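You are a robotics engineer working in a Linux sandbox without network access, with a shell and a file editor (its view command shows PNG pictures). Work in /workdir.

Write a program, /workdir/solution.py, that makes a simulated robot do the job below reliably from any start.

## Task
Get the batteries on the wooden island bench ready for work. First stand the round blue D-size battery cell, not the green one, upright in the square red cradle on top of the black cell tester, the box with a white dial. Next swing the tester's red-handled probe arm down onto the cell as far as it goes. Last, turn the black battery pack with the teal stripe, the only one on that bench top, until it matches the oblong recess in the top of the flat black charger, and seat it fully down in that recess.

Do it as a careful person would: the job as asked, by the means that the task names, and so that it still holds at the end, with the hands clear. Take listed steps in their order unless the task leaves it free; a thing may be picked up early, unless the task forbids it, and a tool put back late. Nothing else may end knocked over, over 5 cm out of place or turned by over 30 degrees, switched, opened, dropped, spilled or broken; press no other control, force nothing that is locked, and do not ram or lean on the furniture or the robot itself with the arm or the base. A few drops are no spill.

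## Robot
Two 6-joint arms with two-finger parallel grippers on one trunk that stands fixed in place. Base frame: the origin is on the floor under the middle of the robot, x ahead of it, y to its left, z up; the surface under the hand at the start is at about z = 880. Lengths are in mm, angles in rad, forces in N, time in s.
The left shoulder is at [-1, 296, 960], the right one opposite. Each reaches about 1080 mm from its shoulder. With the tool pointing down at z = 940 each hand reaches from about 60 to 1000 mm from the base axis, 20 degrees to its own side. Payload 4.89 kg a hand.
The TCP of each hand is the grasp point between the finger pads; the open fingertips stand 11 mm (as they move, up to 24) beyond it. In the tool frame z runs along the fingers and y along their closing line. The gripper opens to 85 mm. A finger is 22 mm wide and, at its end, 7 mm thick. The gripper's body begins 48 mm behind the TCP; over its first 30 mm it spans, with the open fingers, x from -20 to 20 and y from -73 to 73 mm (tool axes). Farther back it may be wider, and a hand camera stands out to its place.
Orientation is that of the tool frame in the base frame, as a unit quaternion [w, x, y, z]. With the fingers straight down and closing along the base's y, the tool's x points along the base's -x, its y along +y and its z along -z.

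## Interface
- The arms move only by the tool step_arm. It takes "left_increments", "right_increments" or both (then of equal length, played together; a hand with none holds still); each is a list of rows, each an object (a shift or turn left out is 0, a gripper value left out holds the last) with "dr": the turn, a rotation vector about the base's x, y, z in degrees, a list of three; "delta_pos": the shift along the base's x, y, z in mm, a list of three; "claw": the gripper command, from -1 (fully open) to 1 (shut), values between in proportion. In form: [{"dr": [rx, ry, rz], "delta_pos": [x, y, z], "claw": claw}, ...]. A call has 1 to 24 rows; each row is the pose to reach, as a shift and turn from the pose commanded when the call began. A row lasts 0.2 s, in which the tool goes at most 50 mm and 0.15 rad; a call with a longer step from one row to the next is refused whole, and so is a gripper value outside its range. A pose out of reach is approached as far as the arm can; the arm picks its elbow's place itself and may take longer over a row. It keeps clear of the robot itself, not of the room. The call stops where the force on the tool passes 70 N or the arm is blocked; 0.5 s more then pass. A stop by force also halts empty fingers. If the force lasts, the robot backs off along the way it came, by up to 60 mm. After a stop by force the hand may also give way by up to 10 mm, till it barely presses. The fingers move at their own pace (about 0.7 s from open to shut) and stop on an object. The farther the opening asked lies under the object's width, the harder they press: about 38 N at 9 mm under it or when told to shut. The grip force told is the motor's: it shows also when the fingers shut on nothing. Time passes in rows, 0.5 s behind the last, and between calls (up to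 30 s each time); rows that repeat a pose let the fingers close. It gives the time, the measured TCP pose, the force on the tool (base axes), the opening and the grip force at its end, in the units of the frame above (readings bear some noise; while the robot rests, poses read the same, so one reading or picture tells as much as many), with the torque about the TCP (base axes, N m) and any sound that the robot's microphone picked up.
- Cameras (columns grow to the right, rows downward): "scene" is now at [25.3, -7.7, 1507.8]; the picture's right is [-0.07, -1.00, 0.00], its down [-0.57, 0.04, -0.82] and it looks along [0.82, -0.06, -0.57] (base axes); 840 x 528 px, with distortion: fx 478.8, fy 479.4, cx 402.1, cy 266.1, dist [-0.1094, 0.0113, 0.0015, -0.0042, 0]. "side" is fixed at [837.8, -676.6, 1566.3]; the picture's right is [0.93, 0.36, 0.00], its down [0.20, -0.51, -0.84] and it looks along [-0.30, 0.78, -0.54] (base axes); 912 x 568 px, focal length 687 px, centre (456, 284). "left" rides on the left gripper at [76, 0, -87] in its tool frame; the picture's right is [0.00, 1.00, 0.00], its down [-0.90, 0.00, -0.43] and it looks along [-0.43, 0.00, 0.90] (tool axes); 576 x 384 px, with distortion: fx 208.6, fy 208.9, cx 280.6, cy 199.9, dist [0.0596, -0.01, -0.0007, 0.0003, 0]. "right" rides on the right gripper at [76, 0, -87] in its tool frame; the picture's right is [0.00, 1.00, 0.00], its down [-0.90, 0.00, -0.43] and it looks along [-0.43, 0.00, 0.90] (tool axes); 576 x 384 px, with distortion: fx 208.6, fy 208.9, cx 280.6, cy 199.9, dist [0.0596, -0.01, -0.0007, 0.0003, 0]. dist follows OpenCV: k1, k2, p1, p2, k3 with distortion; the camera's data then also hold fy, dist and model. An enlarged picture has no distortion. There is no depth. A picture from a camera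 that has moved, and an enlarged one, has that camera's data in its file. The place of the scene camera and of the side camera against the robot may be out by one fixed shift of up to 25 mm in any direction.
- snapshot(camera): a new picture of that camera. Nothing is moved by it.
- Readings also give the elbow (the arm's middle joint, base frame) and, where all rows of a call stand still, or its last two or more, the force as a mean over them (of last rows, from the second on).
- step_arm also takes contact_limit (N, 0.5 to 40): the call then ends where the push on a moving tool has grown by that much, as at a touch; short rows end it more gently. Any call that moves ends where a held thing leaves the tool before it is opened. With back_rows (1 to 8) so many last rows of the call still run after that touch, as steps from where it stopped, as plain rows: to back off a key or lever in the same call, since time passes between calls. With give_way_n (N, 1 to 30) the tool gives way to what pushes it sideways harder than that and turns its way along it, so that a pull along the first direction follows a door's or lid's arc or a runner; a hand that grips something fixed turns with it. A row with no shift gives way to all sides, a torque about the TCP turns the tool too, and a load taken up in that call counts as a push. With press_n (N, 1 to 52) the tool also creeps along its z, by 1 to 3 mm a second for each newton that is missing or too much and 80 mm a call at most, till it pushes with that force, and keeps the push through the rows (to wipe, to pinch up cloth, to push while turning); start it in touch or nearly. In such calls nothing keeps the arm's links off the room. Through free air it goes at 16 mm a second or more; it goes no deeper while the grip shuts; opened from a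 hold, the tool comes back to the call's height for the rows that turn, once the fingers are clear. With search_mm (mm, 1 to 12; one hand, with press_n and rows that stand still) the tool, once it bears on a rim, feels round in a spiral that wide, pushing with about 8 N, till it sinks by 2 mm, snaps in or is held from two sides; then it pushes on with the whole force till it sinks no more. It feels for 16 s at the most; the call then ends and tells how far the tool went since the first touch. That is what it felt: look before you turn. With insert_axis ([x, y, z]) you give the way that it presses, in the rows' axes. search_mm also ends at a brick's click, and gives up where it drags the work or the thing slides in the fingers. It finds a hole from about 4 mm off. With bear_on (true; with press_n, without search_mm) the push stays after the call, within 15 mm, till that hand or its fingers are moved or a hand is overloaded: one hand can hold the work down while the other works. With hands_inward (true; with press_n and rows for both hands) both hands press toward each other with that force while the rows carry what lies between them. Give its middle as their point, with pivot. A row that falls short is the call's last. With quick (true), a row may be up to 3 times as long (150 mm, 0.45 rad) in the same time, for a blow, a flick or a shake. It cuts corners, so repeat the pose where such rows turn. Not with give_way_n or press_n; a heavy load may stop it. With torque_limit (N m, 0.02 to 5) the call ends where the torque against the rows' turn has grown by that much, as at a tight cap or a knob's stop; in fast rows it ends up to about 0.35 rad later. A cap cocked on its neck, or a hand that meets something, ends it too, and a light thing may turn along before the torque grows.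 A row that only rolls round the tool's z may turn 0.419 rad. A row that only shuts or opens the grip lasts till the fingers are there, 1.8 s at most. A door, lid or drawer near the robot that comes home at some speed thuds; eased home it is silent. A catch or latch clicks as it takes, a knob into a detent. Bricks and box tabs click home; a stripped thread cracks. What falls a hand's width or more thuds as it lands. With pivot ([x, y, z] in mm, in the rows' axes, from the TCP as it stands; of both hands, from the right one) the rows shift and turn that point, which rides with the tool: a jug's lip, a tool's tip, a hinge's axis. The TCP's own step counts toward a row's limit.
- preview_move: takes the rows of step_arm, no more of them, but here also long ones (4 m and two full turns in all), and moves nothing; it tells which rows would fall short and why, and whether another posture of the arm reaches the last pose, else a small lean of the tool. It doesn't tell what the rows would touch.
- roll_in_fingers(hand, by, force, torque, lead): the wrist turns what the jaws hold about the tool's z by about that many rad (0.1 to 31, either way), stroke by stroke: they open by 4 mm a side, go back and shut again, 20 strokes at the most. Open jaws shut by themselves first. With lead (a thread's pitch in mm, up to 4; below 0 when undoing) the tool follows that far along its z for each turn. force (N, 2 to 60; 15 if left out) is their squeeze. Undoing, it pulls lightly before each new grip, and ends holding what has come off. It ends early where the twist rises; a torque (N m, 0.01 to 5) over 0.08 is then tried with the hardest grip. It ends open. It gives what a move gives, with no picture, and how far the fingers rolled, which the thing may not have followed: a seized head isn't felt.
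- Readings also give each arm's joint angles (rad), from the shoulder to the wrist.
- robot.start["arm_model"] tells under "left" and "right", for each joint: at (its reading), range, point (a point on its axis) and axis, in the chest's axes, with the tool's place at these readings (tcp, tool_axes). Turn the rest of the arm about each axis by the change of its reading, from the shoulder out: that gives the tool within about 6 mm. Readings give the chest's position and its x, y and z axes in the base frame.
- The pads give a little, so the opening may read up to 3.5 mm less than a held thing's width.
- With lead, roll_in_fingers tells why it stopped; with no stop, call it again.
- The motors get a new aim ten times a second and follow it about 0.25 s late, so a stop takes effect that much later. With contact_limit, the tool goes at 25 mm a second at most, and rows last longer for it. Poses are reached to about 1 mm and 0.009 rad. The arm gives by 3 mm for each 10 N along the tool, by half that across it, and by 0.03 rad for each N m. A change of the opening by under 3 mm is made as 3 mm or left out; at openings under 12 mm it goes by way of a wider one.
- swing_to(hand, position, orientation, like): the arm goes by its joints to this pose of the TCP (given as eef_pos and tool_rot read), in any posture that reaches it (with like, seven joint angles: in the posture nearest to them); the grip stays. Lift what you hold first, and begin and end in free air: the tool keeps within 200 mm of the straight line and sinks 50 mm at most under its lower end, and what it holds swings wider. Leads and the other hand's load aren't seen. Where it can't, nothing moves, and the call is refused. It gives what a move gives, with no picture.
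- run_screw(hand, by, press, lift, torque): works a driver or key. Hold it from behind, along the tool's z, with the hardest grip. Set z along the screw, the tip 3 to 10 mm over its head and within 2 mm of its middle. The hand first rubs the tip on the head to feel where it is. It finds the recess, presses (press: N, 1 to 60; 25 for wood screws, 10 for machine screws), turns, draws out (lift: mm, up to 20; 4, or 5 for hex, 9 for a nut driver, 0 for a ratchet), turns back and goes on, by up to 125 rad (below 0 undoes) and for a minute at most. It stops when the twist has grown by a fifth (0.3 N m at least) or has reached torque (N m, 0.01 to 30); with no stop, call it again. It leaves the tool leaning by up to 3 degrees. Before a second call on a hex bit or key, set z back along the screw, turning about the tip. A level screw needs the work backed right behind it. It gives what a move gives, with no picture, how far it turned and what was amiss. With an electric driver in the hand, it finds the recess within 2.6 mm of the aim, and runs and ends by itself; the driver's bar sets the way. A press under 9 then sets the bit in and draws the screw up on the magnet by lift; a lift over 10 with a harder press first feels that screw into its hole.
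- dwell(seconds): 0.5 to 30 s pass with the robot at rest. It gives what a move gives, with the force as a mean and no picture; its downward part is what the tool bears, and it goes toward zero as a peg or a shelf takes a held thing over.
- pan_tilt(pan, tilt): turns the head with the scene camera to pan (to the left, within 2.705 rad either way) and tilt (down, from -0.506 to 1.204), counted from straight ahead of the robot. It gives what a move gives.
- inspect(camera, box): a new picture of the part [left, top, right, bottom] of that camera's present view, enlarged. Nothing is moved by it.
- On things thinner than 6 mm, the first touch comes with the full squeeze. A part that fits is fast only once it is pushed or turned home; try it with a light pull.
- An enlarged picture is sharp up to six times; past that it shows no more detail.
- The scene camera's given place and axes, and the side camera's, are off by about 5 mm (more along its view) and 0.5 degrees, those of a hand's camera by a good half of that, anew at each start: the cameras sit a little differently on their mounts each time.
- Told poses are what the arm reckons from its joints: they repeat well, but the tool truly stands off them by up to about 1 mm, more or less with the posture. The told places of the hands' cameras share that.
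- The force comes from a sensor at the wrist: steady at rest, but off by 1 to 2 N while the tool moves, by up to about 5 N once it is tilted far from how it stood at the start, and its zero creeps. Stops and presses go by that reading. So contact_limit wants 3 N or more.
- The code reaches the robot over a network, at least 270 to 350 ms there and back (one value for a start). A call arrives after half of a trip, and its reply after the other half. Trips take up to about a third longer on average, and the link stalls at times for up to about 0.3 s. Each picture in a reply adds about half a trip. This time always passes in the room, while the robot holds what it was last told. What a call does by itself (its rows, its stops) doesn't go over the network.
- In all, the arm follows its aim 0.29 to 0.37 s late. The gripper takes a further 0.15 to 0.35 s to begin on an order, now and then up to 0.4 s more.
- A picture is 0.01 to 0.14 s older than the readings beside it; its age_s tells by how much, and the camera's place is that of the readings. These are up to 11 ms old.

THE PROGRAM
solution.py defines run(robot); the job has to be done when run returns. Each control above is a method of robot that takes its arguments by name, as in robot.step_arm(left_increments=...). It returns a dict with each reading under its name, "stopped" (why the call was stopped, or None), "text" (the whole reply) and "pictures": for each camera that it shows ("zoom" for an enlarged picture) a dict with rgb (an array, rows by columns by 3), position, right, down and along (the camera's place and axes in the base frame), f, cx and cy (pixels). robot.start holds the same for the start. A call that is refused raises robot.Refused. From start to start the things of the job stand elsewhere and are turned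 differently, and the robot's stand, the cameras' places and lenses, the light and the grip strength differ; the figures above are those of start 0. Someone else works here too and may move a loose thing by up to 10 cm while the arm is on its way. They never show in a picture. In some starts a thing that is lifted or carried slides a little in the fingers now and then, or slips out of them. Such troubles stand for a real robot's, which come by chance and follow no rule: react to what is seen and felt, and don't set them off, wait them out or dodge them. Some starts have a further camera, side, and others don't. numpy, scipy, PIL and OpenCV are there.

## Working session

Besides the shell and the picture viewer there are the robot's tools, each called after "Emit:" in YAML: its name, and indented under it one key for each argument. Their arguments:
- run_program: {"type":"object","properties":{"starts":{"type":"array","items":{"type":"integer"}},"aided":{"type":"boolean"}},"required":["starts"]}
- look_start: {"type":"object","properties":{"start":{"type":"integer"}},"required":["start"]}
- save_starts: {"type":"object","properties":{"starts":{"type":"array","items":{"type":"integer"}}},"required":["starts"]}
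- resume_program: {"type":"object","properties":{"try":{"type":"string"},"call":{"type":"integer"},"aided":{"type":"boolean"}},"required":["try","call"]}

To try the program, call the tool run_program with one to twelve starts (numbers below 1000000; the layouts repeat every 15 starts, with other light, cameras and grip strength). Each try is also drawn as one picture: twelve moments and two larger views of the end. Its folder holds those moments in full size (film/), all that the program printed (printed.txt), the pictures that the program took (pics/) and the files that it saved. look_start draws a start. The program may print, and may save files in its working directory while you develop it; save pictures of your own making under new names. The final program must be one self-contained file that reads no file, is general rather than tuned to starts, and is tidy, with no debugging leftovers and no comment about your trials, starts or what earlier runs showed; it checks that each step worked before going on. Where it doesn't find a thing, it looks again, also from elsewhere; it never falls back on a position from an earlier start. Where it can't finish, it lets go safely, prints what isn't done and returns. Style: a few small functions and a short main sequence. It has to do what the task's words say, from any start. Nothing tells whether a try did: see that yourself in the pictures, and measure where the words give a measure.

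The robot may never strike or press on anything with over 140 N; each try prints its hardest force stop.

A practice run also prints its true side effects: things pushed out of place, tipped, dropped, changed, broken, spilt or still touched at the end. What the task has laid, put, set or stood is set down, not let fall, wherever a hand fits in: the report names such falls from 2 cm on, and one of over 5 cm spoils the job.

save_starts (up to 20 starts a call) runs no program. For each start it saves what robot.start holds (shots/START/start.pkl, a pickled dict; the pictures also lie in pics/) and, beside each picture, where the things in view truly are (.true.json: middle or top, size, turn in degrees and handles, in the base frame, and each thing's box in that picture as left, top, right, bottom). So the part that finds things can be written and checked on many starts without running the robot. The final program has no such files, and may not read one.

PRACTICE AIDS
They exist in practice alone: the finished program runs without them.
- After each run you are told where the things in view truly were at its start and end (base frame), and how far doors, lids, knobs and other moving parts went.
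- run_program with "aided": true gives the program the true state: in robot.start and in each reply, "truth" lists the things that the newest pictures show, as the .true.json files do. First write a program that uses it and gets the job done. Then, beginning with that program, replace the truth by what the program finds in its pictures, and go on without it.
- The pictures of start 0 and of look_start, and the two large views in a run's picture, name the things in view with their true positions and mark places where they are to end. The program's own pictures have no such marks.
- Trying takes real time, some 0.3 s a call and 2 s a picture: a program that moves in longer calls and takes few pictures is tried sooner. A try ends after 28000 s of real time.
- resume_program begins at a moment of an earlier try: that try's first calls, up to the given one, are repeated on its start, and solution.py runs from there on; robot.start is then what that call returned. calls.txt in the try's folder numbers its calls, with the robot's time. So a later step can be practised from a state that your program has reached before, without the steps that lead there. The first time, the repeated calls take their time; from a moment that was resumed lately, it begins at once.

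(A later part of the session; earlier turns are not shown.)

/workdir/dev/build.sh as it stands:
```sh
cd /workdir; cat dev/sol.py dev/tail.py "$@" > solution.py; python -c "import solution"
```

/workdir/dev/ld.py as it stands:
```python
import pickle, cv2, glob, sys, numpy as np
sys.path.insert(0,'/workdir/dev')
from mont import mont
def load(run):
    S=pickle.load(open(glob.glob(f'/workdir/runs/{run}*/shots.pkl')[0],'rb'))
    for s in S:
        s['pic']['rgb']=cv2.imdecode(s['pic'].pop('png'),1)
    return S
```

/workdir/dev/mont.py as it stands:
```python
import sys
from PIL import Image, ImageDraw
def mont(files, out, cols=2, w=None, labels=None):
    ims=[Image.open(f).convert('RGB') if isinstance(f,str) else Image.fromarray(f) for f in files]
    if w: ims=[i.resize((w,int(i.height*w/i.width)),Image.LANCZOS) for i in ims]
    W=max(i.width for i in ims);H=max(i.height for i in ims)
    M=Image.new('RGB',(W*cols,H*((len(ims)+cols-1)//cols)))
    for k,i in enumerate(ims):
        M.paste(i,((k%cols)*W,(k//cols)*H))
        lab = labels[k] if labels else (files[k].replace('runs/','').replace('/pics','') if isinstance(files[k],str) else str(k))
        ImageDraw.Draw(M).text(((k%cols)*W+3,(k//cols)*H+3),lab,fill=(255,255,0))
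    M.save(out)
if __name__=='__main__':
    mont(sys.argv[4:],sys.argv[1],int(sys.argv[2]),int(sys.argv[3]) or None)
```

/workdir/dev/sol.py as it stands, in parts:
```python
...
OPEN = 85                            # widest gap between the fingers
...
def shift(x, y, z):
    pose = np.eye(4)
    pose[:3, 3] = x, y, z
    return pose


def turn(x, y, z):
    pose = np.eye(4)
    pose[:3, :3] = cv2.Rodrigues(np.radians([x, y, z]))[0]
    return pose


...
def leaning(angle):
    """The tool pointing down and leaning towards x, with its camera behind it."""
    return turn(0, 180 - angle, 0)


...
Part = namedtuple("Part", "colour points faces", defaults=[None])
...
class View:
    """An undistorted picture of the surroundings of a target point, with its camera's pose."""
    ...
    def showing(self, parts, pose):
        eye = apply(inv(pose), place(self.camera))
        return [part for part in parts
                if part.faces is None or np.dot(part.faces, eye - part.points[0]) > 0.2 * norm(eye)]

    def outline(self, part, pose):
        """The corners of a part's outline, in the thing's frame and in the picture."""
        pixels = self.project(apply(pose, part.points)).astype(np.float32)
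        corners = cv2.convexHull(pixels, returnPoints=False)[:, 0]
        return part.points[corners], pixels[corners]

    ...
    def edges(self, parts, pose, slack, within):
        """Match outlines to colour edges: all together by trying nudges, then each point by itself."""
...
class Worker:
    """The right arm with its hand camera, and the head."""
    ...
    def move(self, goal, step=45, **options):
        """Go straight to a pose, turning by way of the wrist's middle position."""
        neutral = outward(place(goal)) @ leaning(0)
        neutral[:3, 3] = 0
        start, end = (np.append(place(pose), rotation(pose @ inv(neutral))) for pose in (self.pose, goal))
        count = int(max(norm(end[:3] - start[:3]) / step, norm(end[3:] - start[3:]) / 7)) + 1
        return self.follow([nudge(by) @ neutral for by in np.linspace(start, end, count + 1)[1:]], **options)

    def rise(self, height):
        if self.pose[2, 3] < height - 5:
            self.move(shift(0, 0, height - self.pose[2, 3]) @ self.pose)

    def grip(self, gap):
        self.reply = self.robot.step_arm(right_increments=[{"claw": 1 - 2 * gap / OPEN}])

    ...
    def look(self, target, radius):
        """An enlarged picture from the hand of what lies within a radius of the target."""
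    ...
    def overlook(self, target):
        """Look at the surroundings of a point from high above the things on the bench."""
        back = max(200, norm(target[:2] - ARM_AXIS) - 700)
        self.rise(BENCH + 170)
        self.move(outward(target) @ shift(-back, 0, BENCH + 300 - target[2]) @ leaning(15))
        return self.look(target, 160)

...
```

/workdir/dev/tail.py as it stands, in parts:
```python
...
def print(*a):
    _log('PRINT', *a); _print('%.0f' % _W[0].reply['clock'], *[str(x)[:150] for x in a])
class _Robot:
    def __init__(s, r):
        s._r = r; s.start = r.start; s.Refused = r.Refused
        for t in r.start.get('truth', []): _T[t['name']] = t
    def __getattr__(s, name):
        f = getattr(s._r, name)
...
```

```bash
cd /workdir; cut -c1-190 runs/006_start46/log.txt | head -60; echo; awk '$1>90 && $1<125' runs/006_start47/log.txt | cut -c1-190
cat > dev/show.py <<'E'
import sys; sys.path.insert(0,'/workdir/dev')
from ld import *; from sol import *
def view(s): return View(s['pic'],s['target'],s['corr'] if s['cam']=='right' else np.eye(4))
def draw(s,edges=True):
    v=view(s); im=s['pic']['rgb'].copy()
    if s['fits']:
        f=max(s['fits'],key=lambda f:f['met']); parts=[Part(*p) for p in f['parts']]
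        for part in v.showing(parts,f['pose']):
            cv2.polylines(im,[(v.outline(part,f['pose'])[1]*16).astype(np.int32)],True,(0,255,0),1,cv2.LINE_AA,4)
        if edges:
            for q in v.edges(parts,f['pose'],np.zeros(6),1)[2][::2]: cv2.circle(im,tuple((q*16).astype(int)),16,(255,255,0),-1,cv2.LINE_AA,4)
    return im
if __name__=='__main__':
    I=[];L=[]
    for a in sys.argv[3:]:
        run,idx=a.split(':'); S=load(run)
        for i in (range(len(S)) if idx=='' else eval('np.r_[%s]'%idx.replace('-',':'))):
            if i<len(S): I.append(draw(S[i])); L.append(f"{run[9:]} #{i} "+'/'.join(S[i]['tag'].split('/')[-2:]))
    mont(I,'/tmp/a.png',int(sys.argv[1]),int(sys.argv[2]),L)
E
python dev/show.py 6 330 006_start46:
```

```text
   9.0   #1 calibrate/locate:recess gold met 1.00 cov 0.93 (675.9 110.4 920.0 yaw 45.5 tilt 0.0) moved 0.2 err [-1.1 -0.6  0. ] tilt None
   9.0   #1 calibrate/locate:recess gold met 0.08 cov 0.46 (579.9 401.3 920.0 yaw 29.5 tilt 0.0) moved 7.3 err [-97.1 290.3   0. ] tilt None
   9.0   #1 calibrate/locate:recess gold met 0.24 cov 0.35 (595.5 37.2 920.0 yaw 44.9 tilt 0.0) moved 3.1 err [-81.5 -73.8   0. ] tilt None
   9.0   #1 calibrate/locate:recess gold met 1.00 cov 0.93 (675.9 110.4 920.0 yaw 44.8 tilt 0.0) moved 11.8 err [-1.1 -0.6 -0. ] tilt None
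  24.8  #5 calibrate gold met 0.94 cov 0.90 (677.8 111.0 920.8 yaw 45.3 tilt 0.0) moved 2.1 err [ 0.8 -0.   0.8] tilt None
  24.8  mount [-0.9  0.7  2.6] [-0.14 -0.06  0.04]
  30.0    #6 measure:cradle/locate:cradle red met 0.56 cov 0.63 (833.8 -16.0 955.0 yaw 45.6 tilt 0.0) moved 11.2 err [9.8 9.  0. ] tilt None
  30.0    #6 measure:cradle/locate:cradle red met 1.00 cov 0.77 (825.2 -24.6 955.0 yaw 45.0 tilt 0.0) moved 1.4 err [1.2 0.4 0. ] tilt None
  30.0    #6 measure:cradle/locate:cradle red met 1.00 cov 0.77 (825.2 -24.6 955.0 yaw 45.0 tilt 0.0) moved 19.0 err [1.2 0.4 0. ] tilt None
  32.6   #7 transfer:cell/measure:cradle red met 0.97 cov 0.71 (825.4 -24.4 955.0 yaw 45.1 tilt 0.0) moved 0.4 err [1.4 0.6 0. ] tilt None
  36.1    #8 pick:cell/locate:cell blue met 0.86 cov 0.81 (638.3 -228.9 910.0 yaw 2.9 tilt 0.0) moved 3.0 err [ 1.3 -0.9  0. ] tilt 0
  36.1    #8 pick:cell/locate:cell blue met 0.86 cov 0.81 (638.2 -228.9 910.0 yaw 0.2 tilt 0.0) moved 15.9 err [ 1.2 -0.9  0. ] tilt 0
  42.0   #9 transfer:cell/pick:cell blue met 0.00 cov 0.00 (638.3 -228.9 910.0 yaw 38.3 tilt 0.0) moved 0.0 err [-15.7 -85.9   0. ] tilt 0
  42.0   RAISE pick:cell the blue cell is not where it should be
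  42.0  PRINT Starting over: the blue cell is not where it should be
  50.2    #10 pick:cell/locate:cell blue met 0.88 cov 0.76 (653.5 -144.0 910.0 yaw -4.1 tilt 0.0) moved 4.7 err [-0.5 -1.   0. ] tilt 0
  50.2    #10 pick:cell/locate:cell blue met 0.00 cov 0.00 (638.3 -228.9 910.0 yaw 2.9 tilt 0.0) moved 0.0 err [-15.7 -85.9   0. ] tilt 0
  56.0   #11 transfer:cell/pick:cell blue met 0.84 cov 0.83 (656.2 -141.9 908.9 yaw 44.9 tilt 1.1) moved 3.6 err [ 2.2  1.1 -1.1] tilt 0
  57.7   #12 transfer:cell/pick:cell blue met 0.84 cov 0.84 (656.2 -141.5 908.7 yaw 45.0 tilt 1.4) moved 0.5 err [ 2.2  1.5 -1.3] tilt 0
  57.7   arm None [655.2, -141.7, 921.8] [-0.3, -0.1, 0.4] 56.6 []
  61.4   #13 transfer:cell/pick:cell blue met 0.85 cov 0.80 (655.5 -142.4 910.1 yaw 44.8 tilt 0.3) moved 1.8 err [1.5 0.6 0.1] tilt 0
  63.6   #14 transfer:cell/pick:cell blue met 0.68 cov 0.79 (656.1 -142.0 909.9 yaw 44.8 tilt 0.6) moved 0.7 err [ 2.1  1.  -0.1] tilt 0
  63.6   arm stopped in row 5 (right hand): the held thing left the tool; the commanded pose is now the measured one [655.3, -142.0, 1026.3] [-0.2, -0.2, -0.3] 0.0 []
  66.0   RAISE carry:cell stopped in row 5 (right hand): the held thing left the tool; the commanded pose is now the measured one
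  66.0  PRINT Starting over: stopped in row 5 (right hand): the held thing left the tool; the commanded pose is now the measured one
  72.9    #15 pick:cell/locate:cell blue met 0.85 cov 0.77 (655.2 -145.0 910.0 yaw 2.8 tilt 0.0) moved 3.8 err [ 1.2 -1.   0. ] tilt 0
  72.9    #15 pick:cell/locate:cell blue met 0.84 cov 0.77 (655.4 -144.9 909.9 yaw 41.9 tilt 0.6) moved 3.0 err [ 1.4 -0.9 -0.1] tilt 0
  78.8   #16 transfer:cell/pick:cell blue met 0.78 cov 0.78 (655.8 -143.4 909.8 yaw 54.9 tilt 0.7) moved 1.8 err [ 1.8  0.6 -0.2] tilt 0
  78.8   arm None [655.8, -143.7, 922.1] [0.1, -0.3, 0.2] 56.6 []
  82.5   #17 transfer:cell/pick:cell blue met 0.80 cov 0.75 (655.3 -143.9 910.2 yaw 54.8 tilt 0.4) moved 0.9 err [1.3 0.1 0.2] tilt 0
  85.4   #18 transfer:cell/pick:cell blue met 0.53 cov 0.73 (655.9 -144.7 910.3 yaw 54.8 tilt 0.6) moved 1.0 err [0.9 0.3 0.3] tilt 0
  87.8   RAISE carry:cell the blue cell is not in the fingers
  87.8  PRINT Starting over: the blue cell is not in the fingers
  94.8    #19 pick:cell/locate:cell blue met 0.14 cov 0.43 (659.4 -165.4 910.0 yaw 0.0 tilt 0.0) moved 14.1 err [-20.6   6.6  13. ] tilt 90
  94.8    #19 pick:cell/locate:cell blue met 0.09 cov 0.15 (656.4 -141.3 910.0 yaw 0.2 tilt 0.0) moved 2.1 err [-23.6  30.7  13. ] tilt 90
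 101.1    #21 pick:cell/locate:cell blue met 0.15 cov 0.45 (664.1 -169.8 910.0 yaw -0.0 tilt 0.0) moved 8.5 err [-15.9   2.2  13. ] tilt 90
 101.1    #21 pick:cell/locate:cell blue met 0.18 cov 0.39 (677.1 -157.5 910.0 yaw 0.1 tilt 0.0) moved 10.8 err [-2.9 14.5 13. ] tilt 90
 107.8    #23 pick:cell/locate:cell blue met 0.31 cov 0.51 (660.0 -191.5 910.0 yaw 0.4 tilt 0.0) moved 19.1 err [-20.  -19.5  13. ] tilt 90
 107.8    #23 pick:cell/locate:cell blue met 0.22 cov 0.40 (674.4 -158.6 910.0 yaw 0.2 tilt 0.0) moved 9.7 err [-5.6 13.4 13. ] tilt 90
 114.8    #25 pick:cell/locate:cell blue met 0.29 cov 0.50 (659.9 -191.9 910.0 yaw 0.4 tilt 0.0) moved 19.0 err [-20.1 -19.9  13. ] tilt 90
 114.8    #25 pick:cell/locate:cell blue met 0.19 cov 0.40 (677.0 -157.6 910.0 yaw 0.4 tilt 0.0) moved 10.2 err [-3.  14.4 13. ] tilt 90
 119.0    #26 pick:cell/locate:cell blue met 0.02 cov 0.00 (825.6 620.9 950.0 yaw -0.0 tilt 0.0) moved 7.6 err [145.6 792.9  53. ] tilt 90
 127.2    #28 pick:cell/locate:cell blue met 0.29 cov 0.50 (659.6 -191.8 910.0 yaw 0.4 tilt 0.0) moved 19.1 err [-20.4 -19.8  13. ] tilt 90
 127.2    #28 pick:cell/locate:cell blue met 0.20 cov 0.40 (675.5 -158.0 910.0 yaw -0.1 tilt 0.0) moved 11.5 err [-4.5 14.  13. ] tilt 90
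 129.9    RAISE locate:cell a place is out of reach
 129.9  PRINT Starting over: a place is out of reach
 133.5    RAISE release:cell a place is out of reach
 133.5 PRINT Stopped, as a place is out of reach. Not done: standing the blue cell in the cradle; lowering the probe onto it; seating the pack in the charger.
 133.5 end

  90.9   #18 lower_probe/probe_angle red met 0.00 cov 0.00 (817.7 -29.1 1017.0 yaw 45.2 tilt 0.0) moved 0.0 true 89.2
  90.9   #18 lower_probe/probe_angle red met 0.00 cov 0.00 (817.7 -29.1 1017.0 yaw 45.2 tilt 15.0) moved 0.0 true 89.2
  90.9   #18 lower_probe/probe_angle red met 0.00 cov 0.00 (817.7 -29.1 1017.0 yaw 45.2 tilt 30.0) moved 0.0 true 89.2
  90.9   #18 lower_probe/probe_angle red met 0.00 cov 0.00 (817.7 -29.1 1017.0 yaw 45.2 tilt 45.0) moved 0.0 true 89.2
  90.9   #18 lower_probe/probe_angle red met 0.06 cov 0.22 (817.4 -28.9 1017.0 yaw 45.2 tilt 63.8) moved 0.4 true 89.2
  90.9   #18 lower_probe/probe_angle red met 0.62 cov 0.88 (818.1 -29.4 1016.9 yaw 45.2 tilt 82.2) moved 0.5 true 89.2
  90.9   #18 lower_probe/probe_angle red met 0.96 cov 0.99 (818.0 -29.4 1016.8 yaw 45.2 tilt 88.6) moved 0.4 true 89.2
  93.8    #19 measure:recess/locate:recess gold met 1.00 cov 0.93 (641.5 77.3 920.0 yaw 44.7 tilt 0.0) moved 0.1 err [0.5 1.3 0. ] tilt None
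  93.8    #19 measure:recess/locate:recess gold met 0.09 cov 0.18 (698.4 434.5 920.0 yaw 10.3 tilt 0.0) moved 21.1 err [ 57.4 358.5   0. ] tilt None
  93.8    #19 measure:recess/locate:recess gold met 0.07 cov 0.23 (1004.4 113.3 920.0 yaw 80.7 tilt 0.0) moved 12.3 err [363.4  37.3   0. ] tilt None
  93.8    #19 measure:recess/locate:recess gold met 1.00 cov 0.91 (641.3 77.2 920.3 yaw 44.9 tilt 0.0) moved 0.2 err [0.3 1.2 0.3] tilt None
  96.4   #20 transfer:pack/measure:recess gold met 0.95 cov 0.98 (641.7 77.2 920.0 yaw 45.1 tilt 0.0) moved 0.3 err [0.7 1.2 0. ] tilt None
 101.1    #21 pick:pack/locate:pack white met 0.93 cov 0.73 (484.5 -90.3 906.0 yaw 148.7 tilt 0.0) moved 0.7 err [-1.5  0.7  0. ] tilt 0
 101.1    #21 pick:pack/locate:pack white met 0.56 cov 0.00 (470.3 -81.7 906.0 yaw 148.7 tilt 0.0) moved 0.7 err [-15.7   9.3   0. ] tilt 0
 107.5   #22 transfer:pack/pick:pack white met 0.11 cov 0.00 (487.9 -92.9 907.7 yaw -31.8 tilt 0.9) moved 4.6 err [-29.1 -42.9   1.7] tilt 0
 107.5   RAISE pick:pack the battery pack is not where it should be
 107.5  PRINT Starting over: the battery pack is not where it should be
 115.9    #23 pick:pack/locate:pack white met 0.77 cov 0.71 (486.2 -71.9 946.0 yaw 147.1 tilt 0.0) moved 3.2 err [-30.8 -21.9  40. ] tilt 0
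 115.9    #23 pick:pack/locate:pack white met 0.00 cov 0.00 (484.5 -90.3 906.0 yaw 148.7 tilt 0.0) moved 0.0 err [-32.5 -40.3   0. ] tilt 0
 122.3   #24 transfer:pack/pick:pack white met 0.31 cov 0.00 (488.2 -68.6 946.1 yaw -32.9 tilt 2.8) moved 3.9 err [-28.8 -18.6  40.1] tilt 0
 122.3   RAISE pick:pack the battery pack is not where it should be
 122.3  PRINT Starting over: the battery pack is not where it should be
```

View /tmp/a.png

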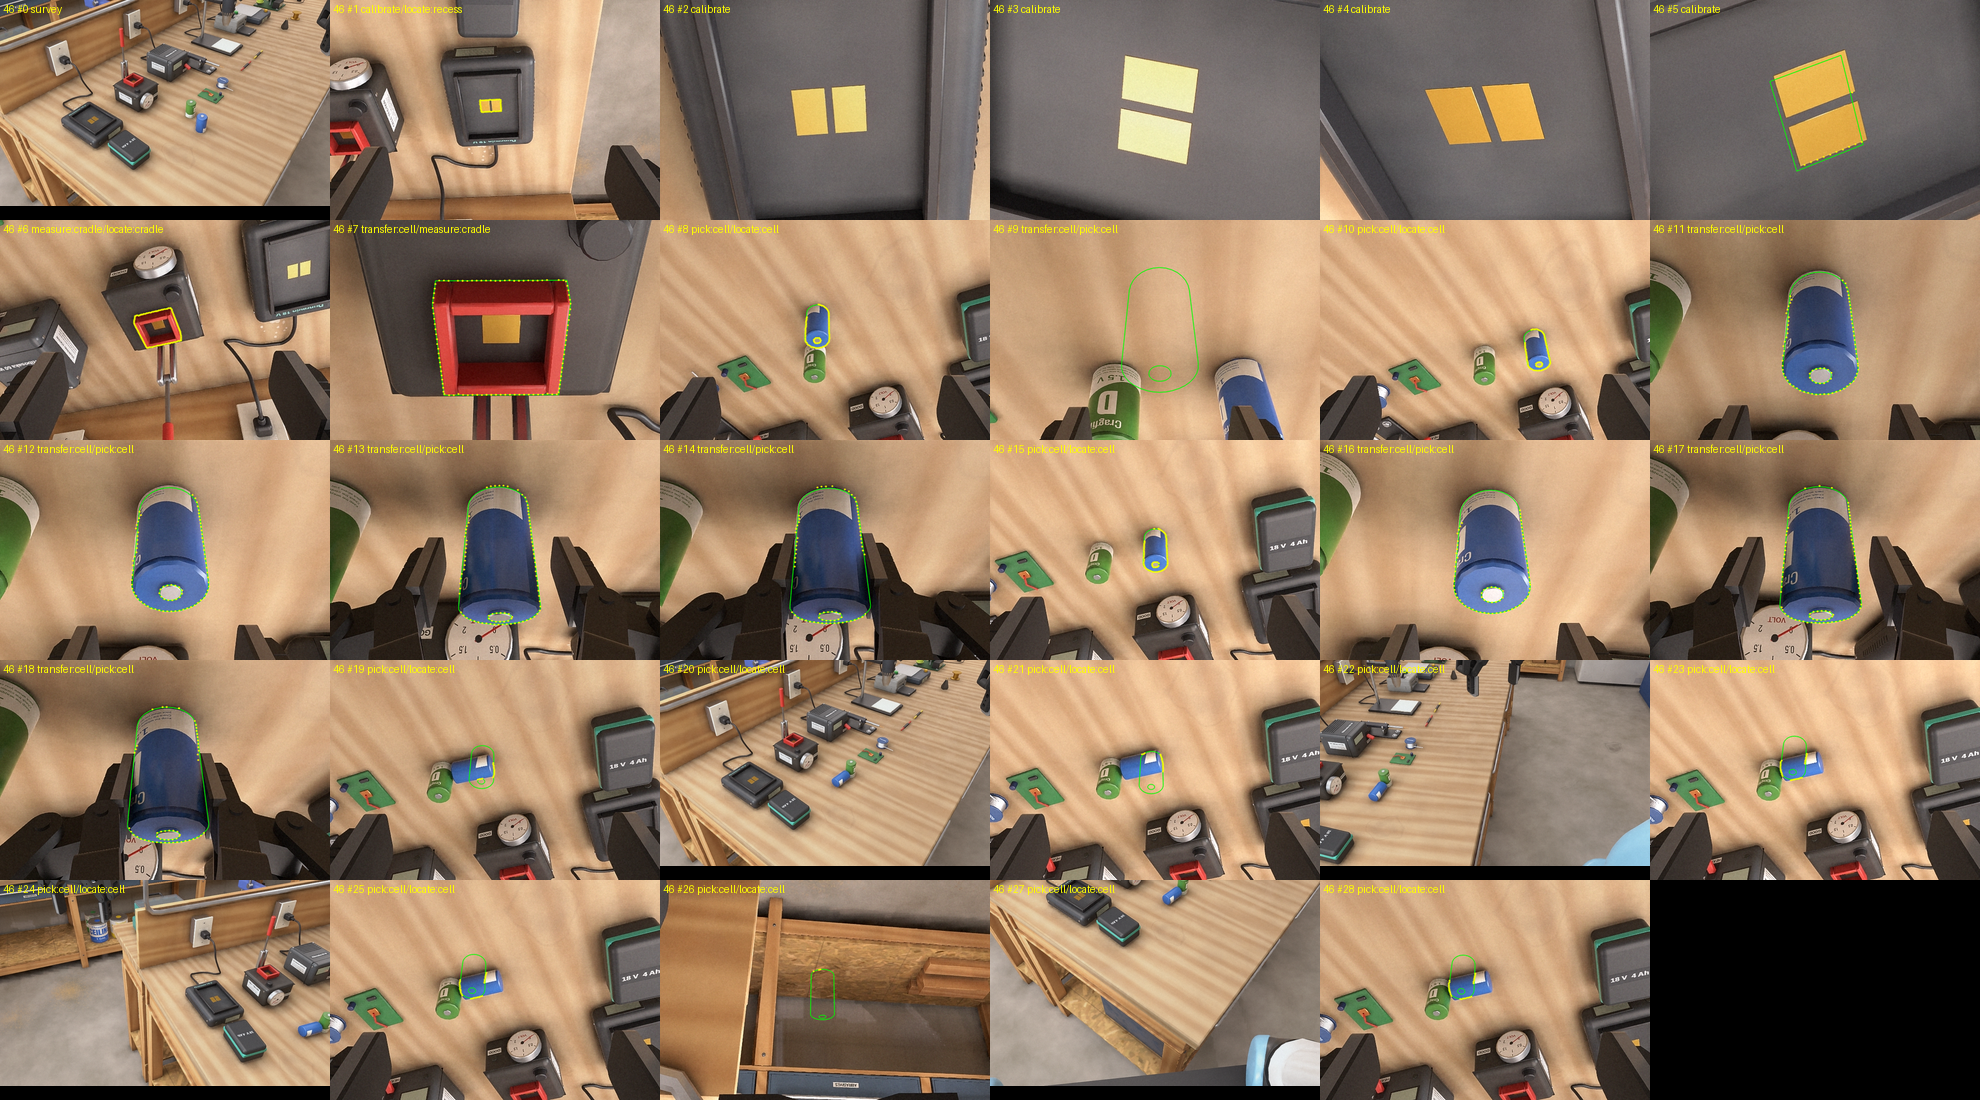

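```bash
cd /workdir; ls runs/006_start46; sed -n 1,3p runs/006_start46/calls.txt | cut -c1-250; awk 'NR>=38 && NR<=62' runs/006_start46/calls.txt | cut -c1-250; python - <<'E'
import sys; sys.path.insert(0,'dev')
from ld import *
for s in load('006_start46')[12:20]: print(s['gap'], s['T']['blue d cell']['centre'])
E
```

```text
calls.txt
film
film.png
log.txt
pics
printed.txt
shots.pkl
solution.py
1 1.8 s step_arm
2 3.8 s step_arm
3 5.2 s pan_tilt
38 61.4 s step_arm
39 61.7 s inspect
40 63.6 s step_arm
41 64.0 s inspect
42 66.0 s step_arm
43 67.7 s step_arm
44 69.0 s step_arm
45 70.8 s step_arm
46 72.9 s step_arm
47 73.2 s inspect
48 75.7 s step_arm
49 77.4 s step_arm
50 78.8 s step_arm
51 79.1 s inspect
52 82.5 s step_arm
53 82.8 s inspect
54 85.4 s step_arm
55 85.7 s inspect
56 87.8 s step_arm
57 89.8 s step_arm
58 91.1 s step_arm
59 92.9 s step_arm
60 94.8 s step_arm
61 95.1 s inspect
62 97.3 s step_arm
56.6 [654.0, -143.0, 910.0]
56.6 [654.0, -143.0, 910.0]
32.4 [654.0, -143.0, 910.0]
85.0 [654.0, -144.0, 910.0]
56.6 [654.0, -144.0, 910.0]
56.6 [654.0, -144.0, 910.0]
32.8 [655.0, -145.0, 910.0]
84.6 [680.0, -172.0, 897.0]
```

View /workdir/runs/006_start46/film.png

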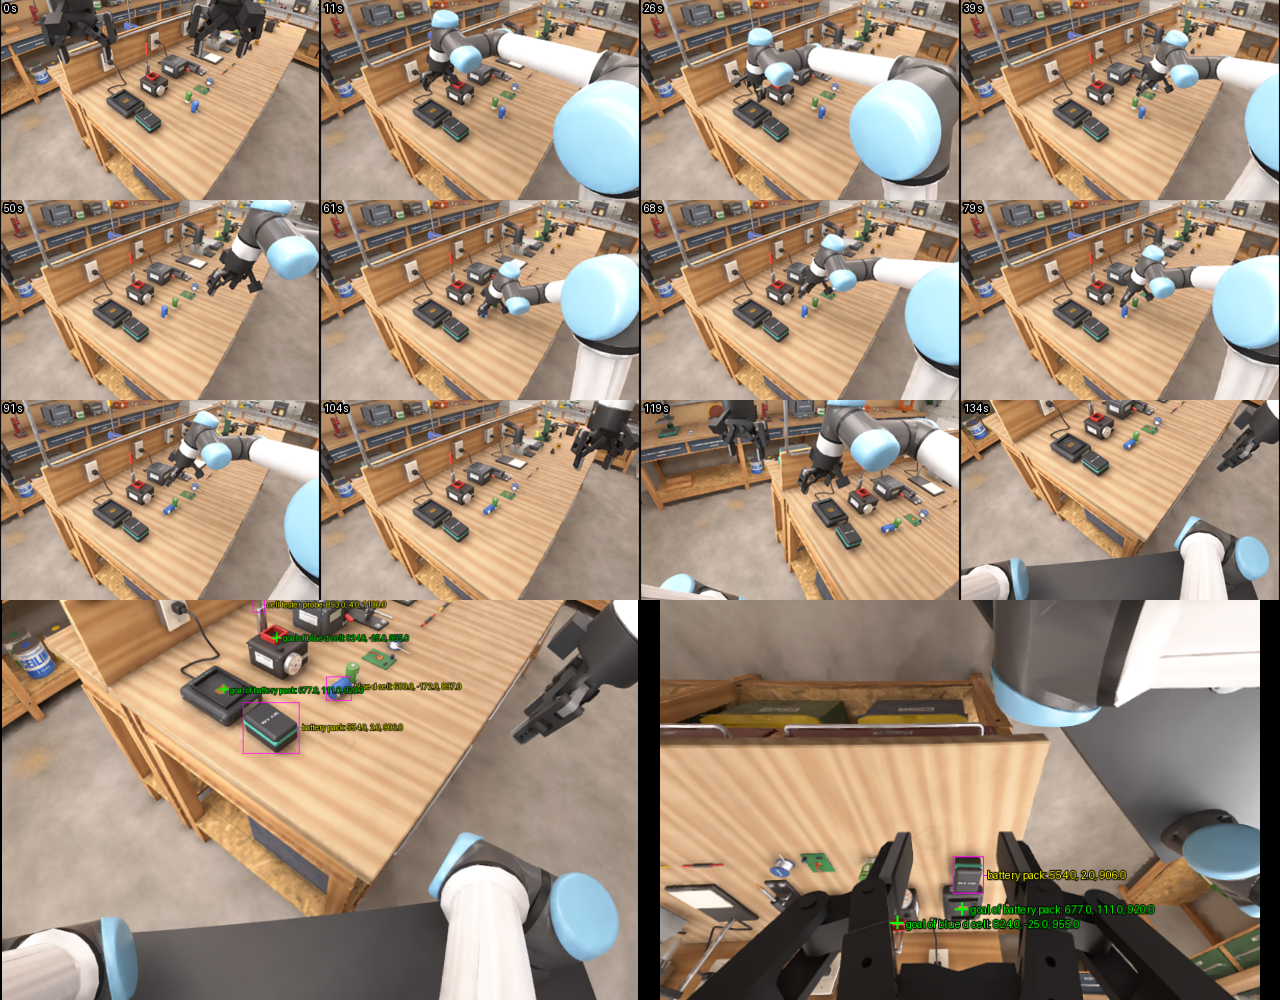

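```bash
cd /workdir; cat > solution.py <<'E'
def run(robot):
    print(robot.start['text'][:900])
    r=robot.snapshot(camera='right')
    print([ (t['name'],t.get('centre'),t.get('tilt')) for t in r['truth'] if 'blue' in t['name']])
    for i in range(3):
        r=robot.dwell(seconds=0.5); print(r['clock'],r['right_finger_gap'],r['right_finger_force'],r['stopped'])
E
```

```text
(no output)
```

Emit:
resume_program:
  try: "006_start46"
  call: 56
  aided: true

```text
start 46: the program ran to its end; ended at 92 s after 4 calls; force stops 0; side effects: test cell was dropped, not set down; cell tester probe was not taken as far as it goes; picture: runs/007_start46/film.png
truly, at the start (base frame, mm): blue d cell middle [637.0, -228.0, 910.0], turned 40.0 degrees; cell tester cradle top [824.0, -25.0, 955.0], turned -45.0 degrees; cell tester probe middle [853.0, 4.0, 1100.0], turned to 0.0 degrees (shut 0.0, open 90.0); battery pack middle [554.0, 2.0, 906.0], turned 131.0 degrees; charger dock top [677.0, 111.0, 920.0], turned -45.0 degrees
truly, at the end (base frame, mm): blue d cell middle [680.0, -172.0, 897.0], turned 40.0 degrees; cell tester cradle top [824.0, -25.0, 955.0], turned -45.0 degrees; cell tester probe middle [853.0, 4.0, 1100.0], turned to 0.0 degrees (shut 0.0, open 90.0); battery pack middle [554.0, 2.0, 906.0], turned 131.0 degrees; charger dock top [677.0, 111.0, 920.0], turned -45.0 degrees; green d cell middle [711.0, -208.0, 910.0], turned -45.0 degrees; cell test button middle [764.0, -35.0, 962.0], slid to -0.0 (shut 0.0, open 5.0); cell tester middle [812.0, -37.0, 952.0], turned -45.0 degrees; trailer lamp board middle [810.0, -307.0, 889.0], turned -45.0 degrees; pack charger middle [682.0, 117.0, 906.0], turned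 -45.0 degrees; batteries drawer middle [586.0, -209.0, 741.0], slid to 0.0 (shut 0.0, open 336.0); reel of solder wire middle [857.0, -379.0, 894.0], turned -140.0 degrees; soldering station switch middle [964.0, -246.0, 919.0], turned to -0.0 degrees (shut 0.0, open 50.0); soldering station middle [994.0, -166.0, 927.0], turned -45.0 degrees; pack charger cord middle [835.0, 180.0, 919.0]; soldering iron middle [1008.0, -321.0, 920.0], turned -45.0 degrees
truly, parts that move: cell tester probe turns from 0 (shut) to 90 (open) degrees: 0 at the start, 0 to 0 on the way, 0 at the end; cell test button slides from 0 (shut) to 5 (open) mm: -0 at the start, -0 to -0 on the way, -0 at the end; batteries drawer slides from 0 (shut) to 336 (open) mm: 0 at the start, 0 to 0 on the way, 0 at the end; soldering station switch turns from 0 (shut) to 50 (open) degrees: -0 at the start, -0 to -0 on the way, -0 at the end
clock: 87.8
left_eef_pos: [380.2, 329.6, 1300.1]
left_tool_rot: [0.0, 0.0, 1.0, 0.0]
left_wrist_force: [-0.2, -0.2, -0.2]
left_ft_torque: [0.03, -0.02, 0.01]
left_finger_gap: 85.0
left_finger_force: 0.0
left_joint angles: [-0.141, -0.344, 0.0, 1.431, 1.089, 1.571, -0.14]
left_elbow: [-80.8, 393.0, 1359.9]
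right_eef_pos: [655.6, -143.3, 1038.1]
right_tool_rot: [0.175, -0.451, 0.871, 0.088]
right_wrist_force: [0.0, -0.5, -0.6]
right_ft_torque: [0.07, -0.01, -0.03]
right_finger_gap: 30.4
right_finger_force: 1.4
right_joint angles: [0.122, 0.234, 0.0, 1.7, 2.211, 1.285, -0.794]
right_elbow: [157.0, -401.1, 1372.9]
right joints allow a turn about the tool's z of: [3.84, -2.269]
chest position: [0.1, -0.1, 960.2]
chest axes: [[1.0, 0.0, -0.0001], [0.0, 1.0, 0.0], [0.0001, 0.0, 1.0]]
head pan, tilt: [-0.099, 0.682]
[('blue d cell', [680.0, -172.0, 897.0], 90)]
89.7 0.0 28.4 None
91.0 0.0 28.2 None
92.3 0.0 28.4 None
```

```bash
cd /workdir; cat > /tmp/x1.py <<'E'

def _run(robot):
    w = Worker(robot); w.grip(OPEN); c = np.array([680, -172, 897.])
    w.overlook(c)
    for yaw in (-49, 41, 131):
        for lean, d in ((0, 75), (25, 90)):
            w.move(shift(*c) @ turn(0, 0, yaw) @ leaning(lean) @ shift(0, 0, -d)); w.look(c, 50)
        w.rise(1050)
E
sh dev/build.sh /tmp/x1.py
```

```text
(no output)
```

Emit:
resume_program:
  try: "006_start46"
  call: 56
  aided: true

```text
start 46: the program ran to its end; ended at 88 s after 0 calls; force stops 0; side effects: test cell was dropped, not set down; cell tester probe was not taken as far as it goes; picture: runs/008_start46/film.png
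truly, at the start (base frame, mm): blue d cell middle [637.0, -228.0, 910.0], turned 40.0 degrees; cell tester cradle top [824.0, -25.0, 955.0], turned -45.0 degrees; cell tester probe middle [853.0, 4.0, 1100.0], turned to 0.0 degrees (shut 0.0, open 90.0); battery pack middle [554.0, 2.0, 906.0], turned 131.0 degrees; charger dock top [677.0, 111.0, 920.0], turned -45.0 degrees
truly, at the end (base frame, mm): blue d cell middle [679.0, -172.0, 897.0], turned 40.0 degrees; cell tester cradle top [824.0, -25.0, 955.0], turned -45.0 degrees; cell tester probe middle [853.0, 4.0, 1100.0], turned to 0.0 degrees (shut 0.0, open 90.0); battery pack middle [554.0, 2.0, 906.0], turned 131.0 degrees; charger dock top [677.0, 111.0, 920.0], turned -45.0 degrees; green d cell middle [711.0, -208.0, 910.0], turned -45.0 degrees; cell test button middle [764.0, -35.0, 962.0], slid to -0.0 (shut 0.0, open 5.0); cell tester middle [812.0, -37.0, 952.0], turned -45.0 degrees; trailer lamp board middle [810.0, -307.0, 889.0], turned -45.0 degrees; pack charger middle [682.0, 117.0, 906.0], turned -45.0 degrees; batteries drawer middle [586.0, -209.0, 741.0], slid to 0.0 (shut 0.0, open 336.0); reel of solder wire middle [857.0, -379.0, 894.0], turned -140.0 degrees; soldering station switch middle [964.0, -246.0, 919.0], turned to -0.0 degrees (shut 0.0, open 50.0); soldering station middle [994.0, -166.0, 927.0], turned -45.0 degrees; pack charger cord middle [835.0, 180.0, 919.0]; soldering iron middle [1008.0, -321.0, 920.0], turned -45.0 degrees
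truly, parts that move: cell tester probe turns from 0 (shut) to 90 (open) degrees: 0 at the start, 0 to 0 on the way, 0 at the end; cell test button slides from 0 (shut) to 5 (open) mm: -0 at the start, -0 to -0 on the way, -0 at the end; batteries drawer slides from 0 (shut) to 336 (open) mm: 0 at the start, 0 to 0 on the way, 0 at the end; soldering station switch turns from 0 (shut) to 50 (open) degrees: -0 at the start, -0 to -0 on the way, -0 at the end
Traceback (most recent call last):
  File "solution.py", line 674, in run
    try: _run(_Robot(robot))
         ~~~~^^^^^^^^^^^^^^^
  File "solution.py", line 680, in _run
    w = Worker(robot); w.grip(OPEN); c = np.array([680, -172, 897.])
  File "solution.py", line 670, in _wi
    def _wi(s, r): _W[0] = s; _Worker(s, r)
                              ~~~~~~~^^^^^^
  File "solution.py", line 287, in __init__
    self.lens = robot.start["pictures"]["right"]
                ~~~~~~~~~~~~~~~~~~~~~~~^^^^^^^^^
KeyError: 'right'
```

```bash
cd /workdir; python - <<'E'
s=open('dev/tail.py').read()
s=s.replace("s.Refused = r.Refused\n","s.Refused = r.Refused\n        if 'right' not in r.start['pictures']: s.start = dict(r.start, pictures=r.snapshot(camera='right')['pictures'])\n")
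open('dev/tail.py','w').write(s)
E
sed -i 's/w = Worker(robot); w.grip(OPEN);/w = Worker(robot); w.correction = nudge([-0.9,0.7,2.6,-0.14,-0.06,0.04]); w.grip(OPEN);/' /tmp/x1.py; sh dev/build.sh /tmp/x1.py
```

```text
(no output)
```

Emit:
resume_program:
  try: "006_start46"
  call: 56

```text
start 46: the program ran to its end; ended at 118 s after 20 calls; force stops 0; side effects: test cell was dropped, not set down; cell tester probe was not taken as far as it goes; picture: runs/009_start46/film.png
truly, at the start (base frame, mm): blue d cell middle [637.0, -228.0, 910.0], turned 40.0 degrees; cell tester cradle top [824.0, -25.0, 955.0], turned -45.0 degrees; cell tester probe middle [853.0, 4.0, 1100.0], turned to 0.0 degrees (shut 0.0, open 90.0); battery pack middle [554.0, 2.0, 906.0], turned 131.0 degrees; charger dock top [677.0, 111.0, 920.0], turned -45.0 degrees
truly, at the end (base frame, mm): blue d cell middle [667.0, -157.0, 910.0], turned 37.0 degrees; cell tester cradle top [824.0, -25.0, 955.0], turned -45.0 degrees; cell tester probe middle [853.0, 4.0, 1100.0], turned to 0.0 degrees (shut 0.0, open 90.0); battery pack middle [554.0, 2.0, 906.0], turned 131.0 degrees; charger dock top [677.0, 111.0, 920.0], turned -45.0 degrees; green d cell middle [711.0, -208.0, 910.0], turned -45.0 degrees; cell test button middle [764.0, -35.0, 962.0], slid to -0.0 (shut 0.0, open 5.0); trailer lamp board middle [810.0, -307.0, 889.0], turned -45.0 degrees; cell tester middle [812.0, -37.0, 952.0], turned -45.0 degrees; reel of solder wire middle [857.0, -379.0, 894.0], turned -140.0 degrees; soldering station switch middle [964.0, -246.0, 919.0], turned to -0.0 degrees (shut 0.0, open 50.0); soldering station middle [994.0, -166.0, 927.0],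 turned -45.0 degrees; batteries drawer middle [586.0, -209.0, 741.0], slid to 0.0 (shut 0.0, open 336.0); pack charger middle [682.0, 117.0, 906.0], turned -45.0 degrees; soldering iron middle [1008.0, -321.0, 920.0], turned -45.0 degrees; pack charger cord middle [835.0, 180.0, 919.0]
truly, parts that move: cell tester probe turns from 0 (shut) to 90 (open) degrees: 0 at the start, 0 to 0 on the way, 0 at the end; cell test button slides from 0 (shut) to 5 (open) mm: -0 at the start, -0 to -0 on the way, -0 at the end; batteries drawer slides from 0 (shut) to 336 (open) mm: 0 at the start, 0 to 0 on the way, 0 at the end; soldering station switch turns from 0 (shut) to 50 (open) degrees: -0 at the start, -0 to -0 on the way, -0 at the end
```

```bash
cd /workdir; ls runs | tail -2; python dev/show.py 4 480 009_start46:
```

```text
008_start46
009_start46
```

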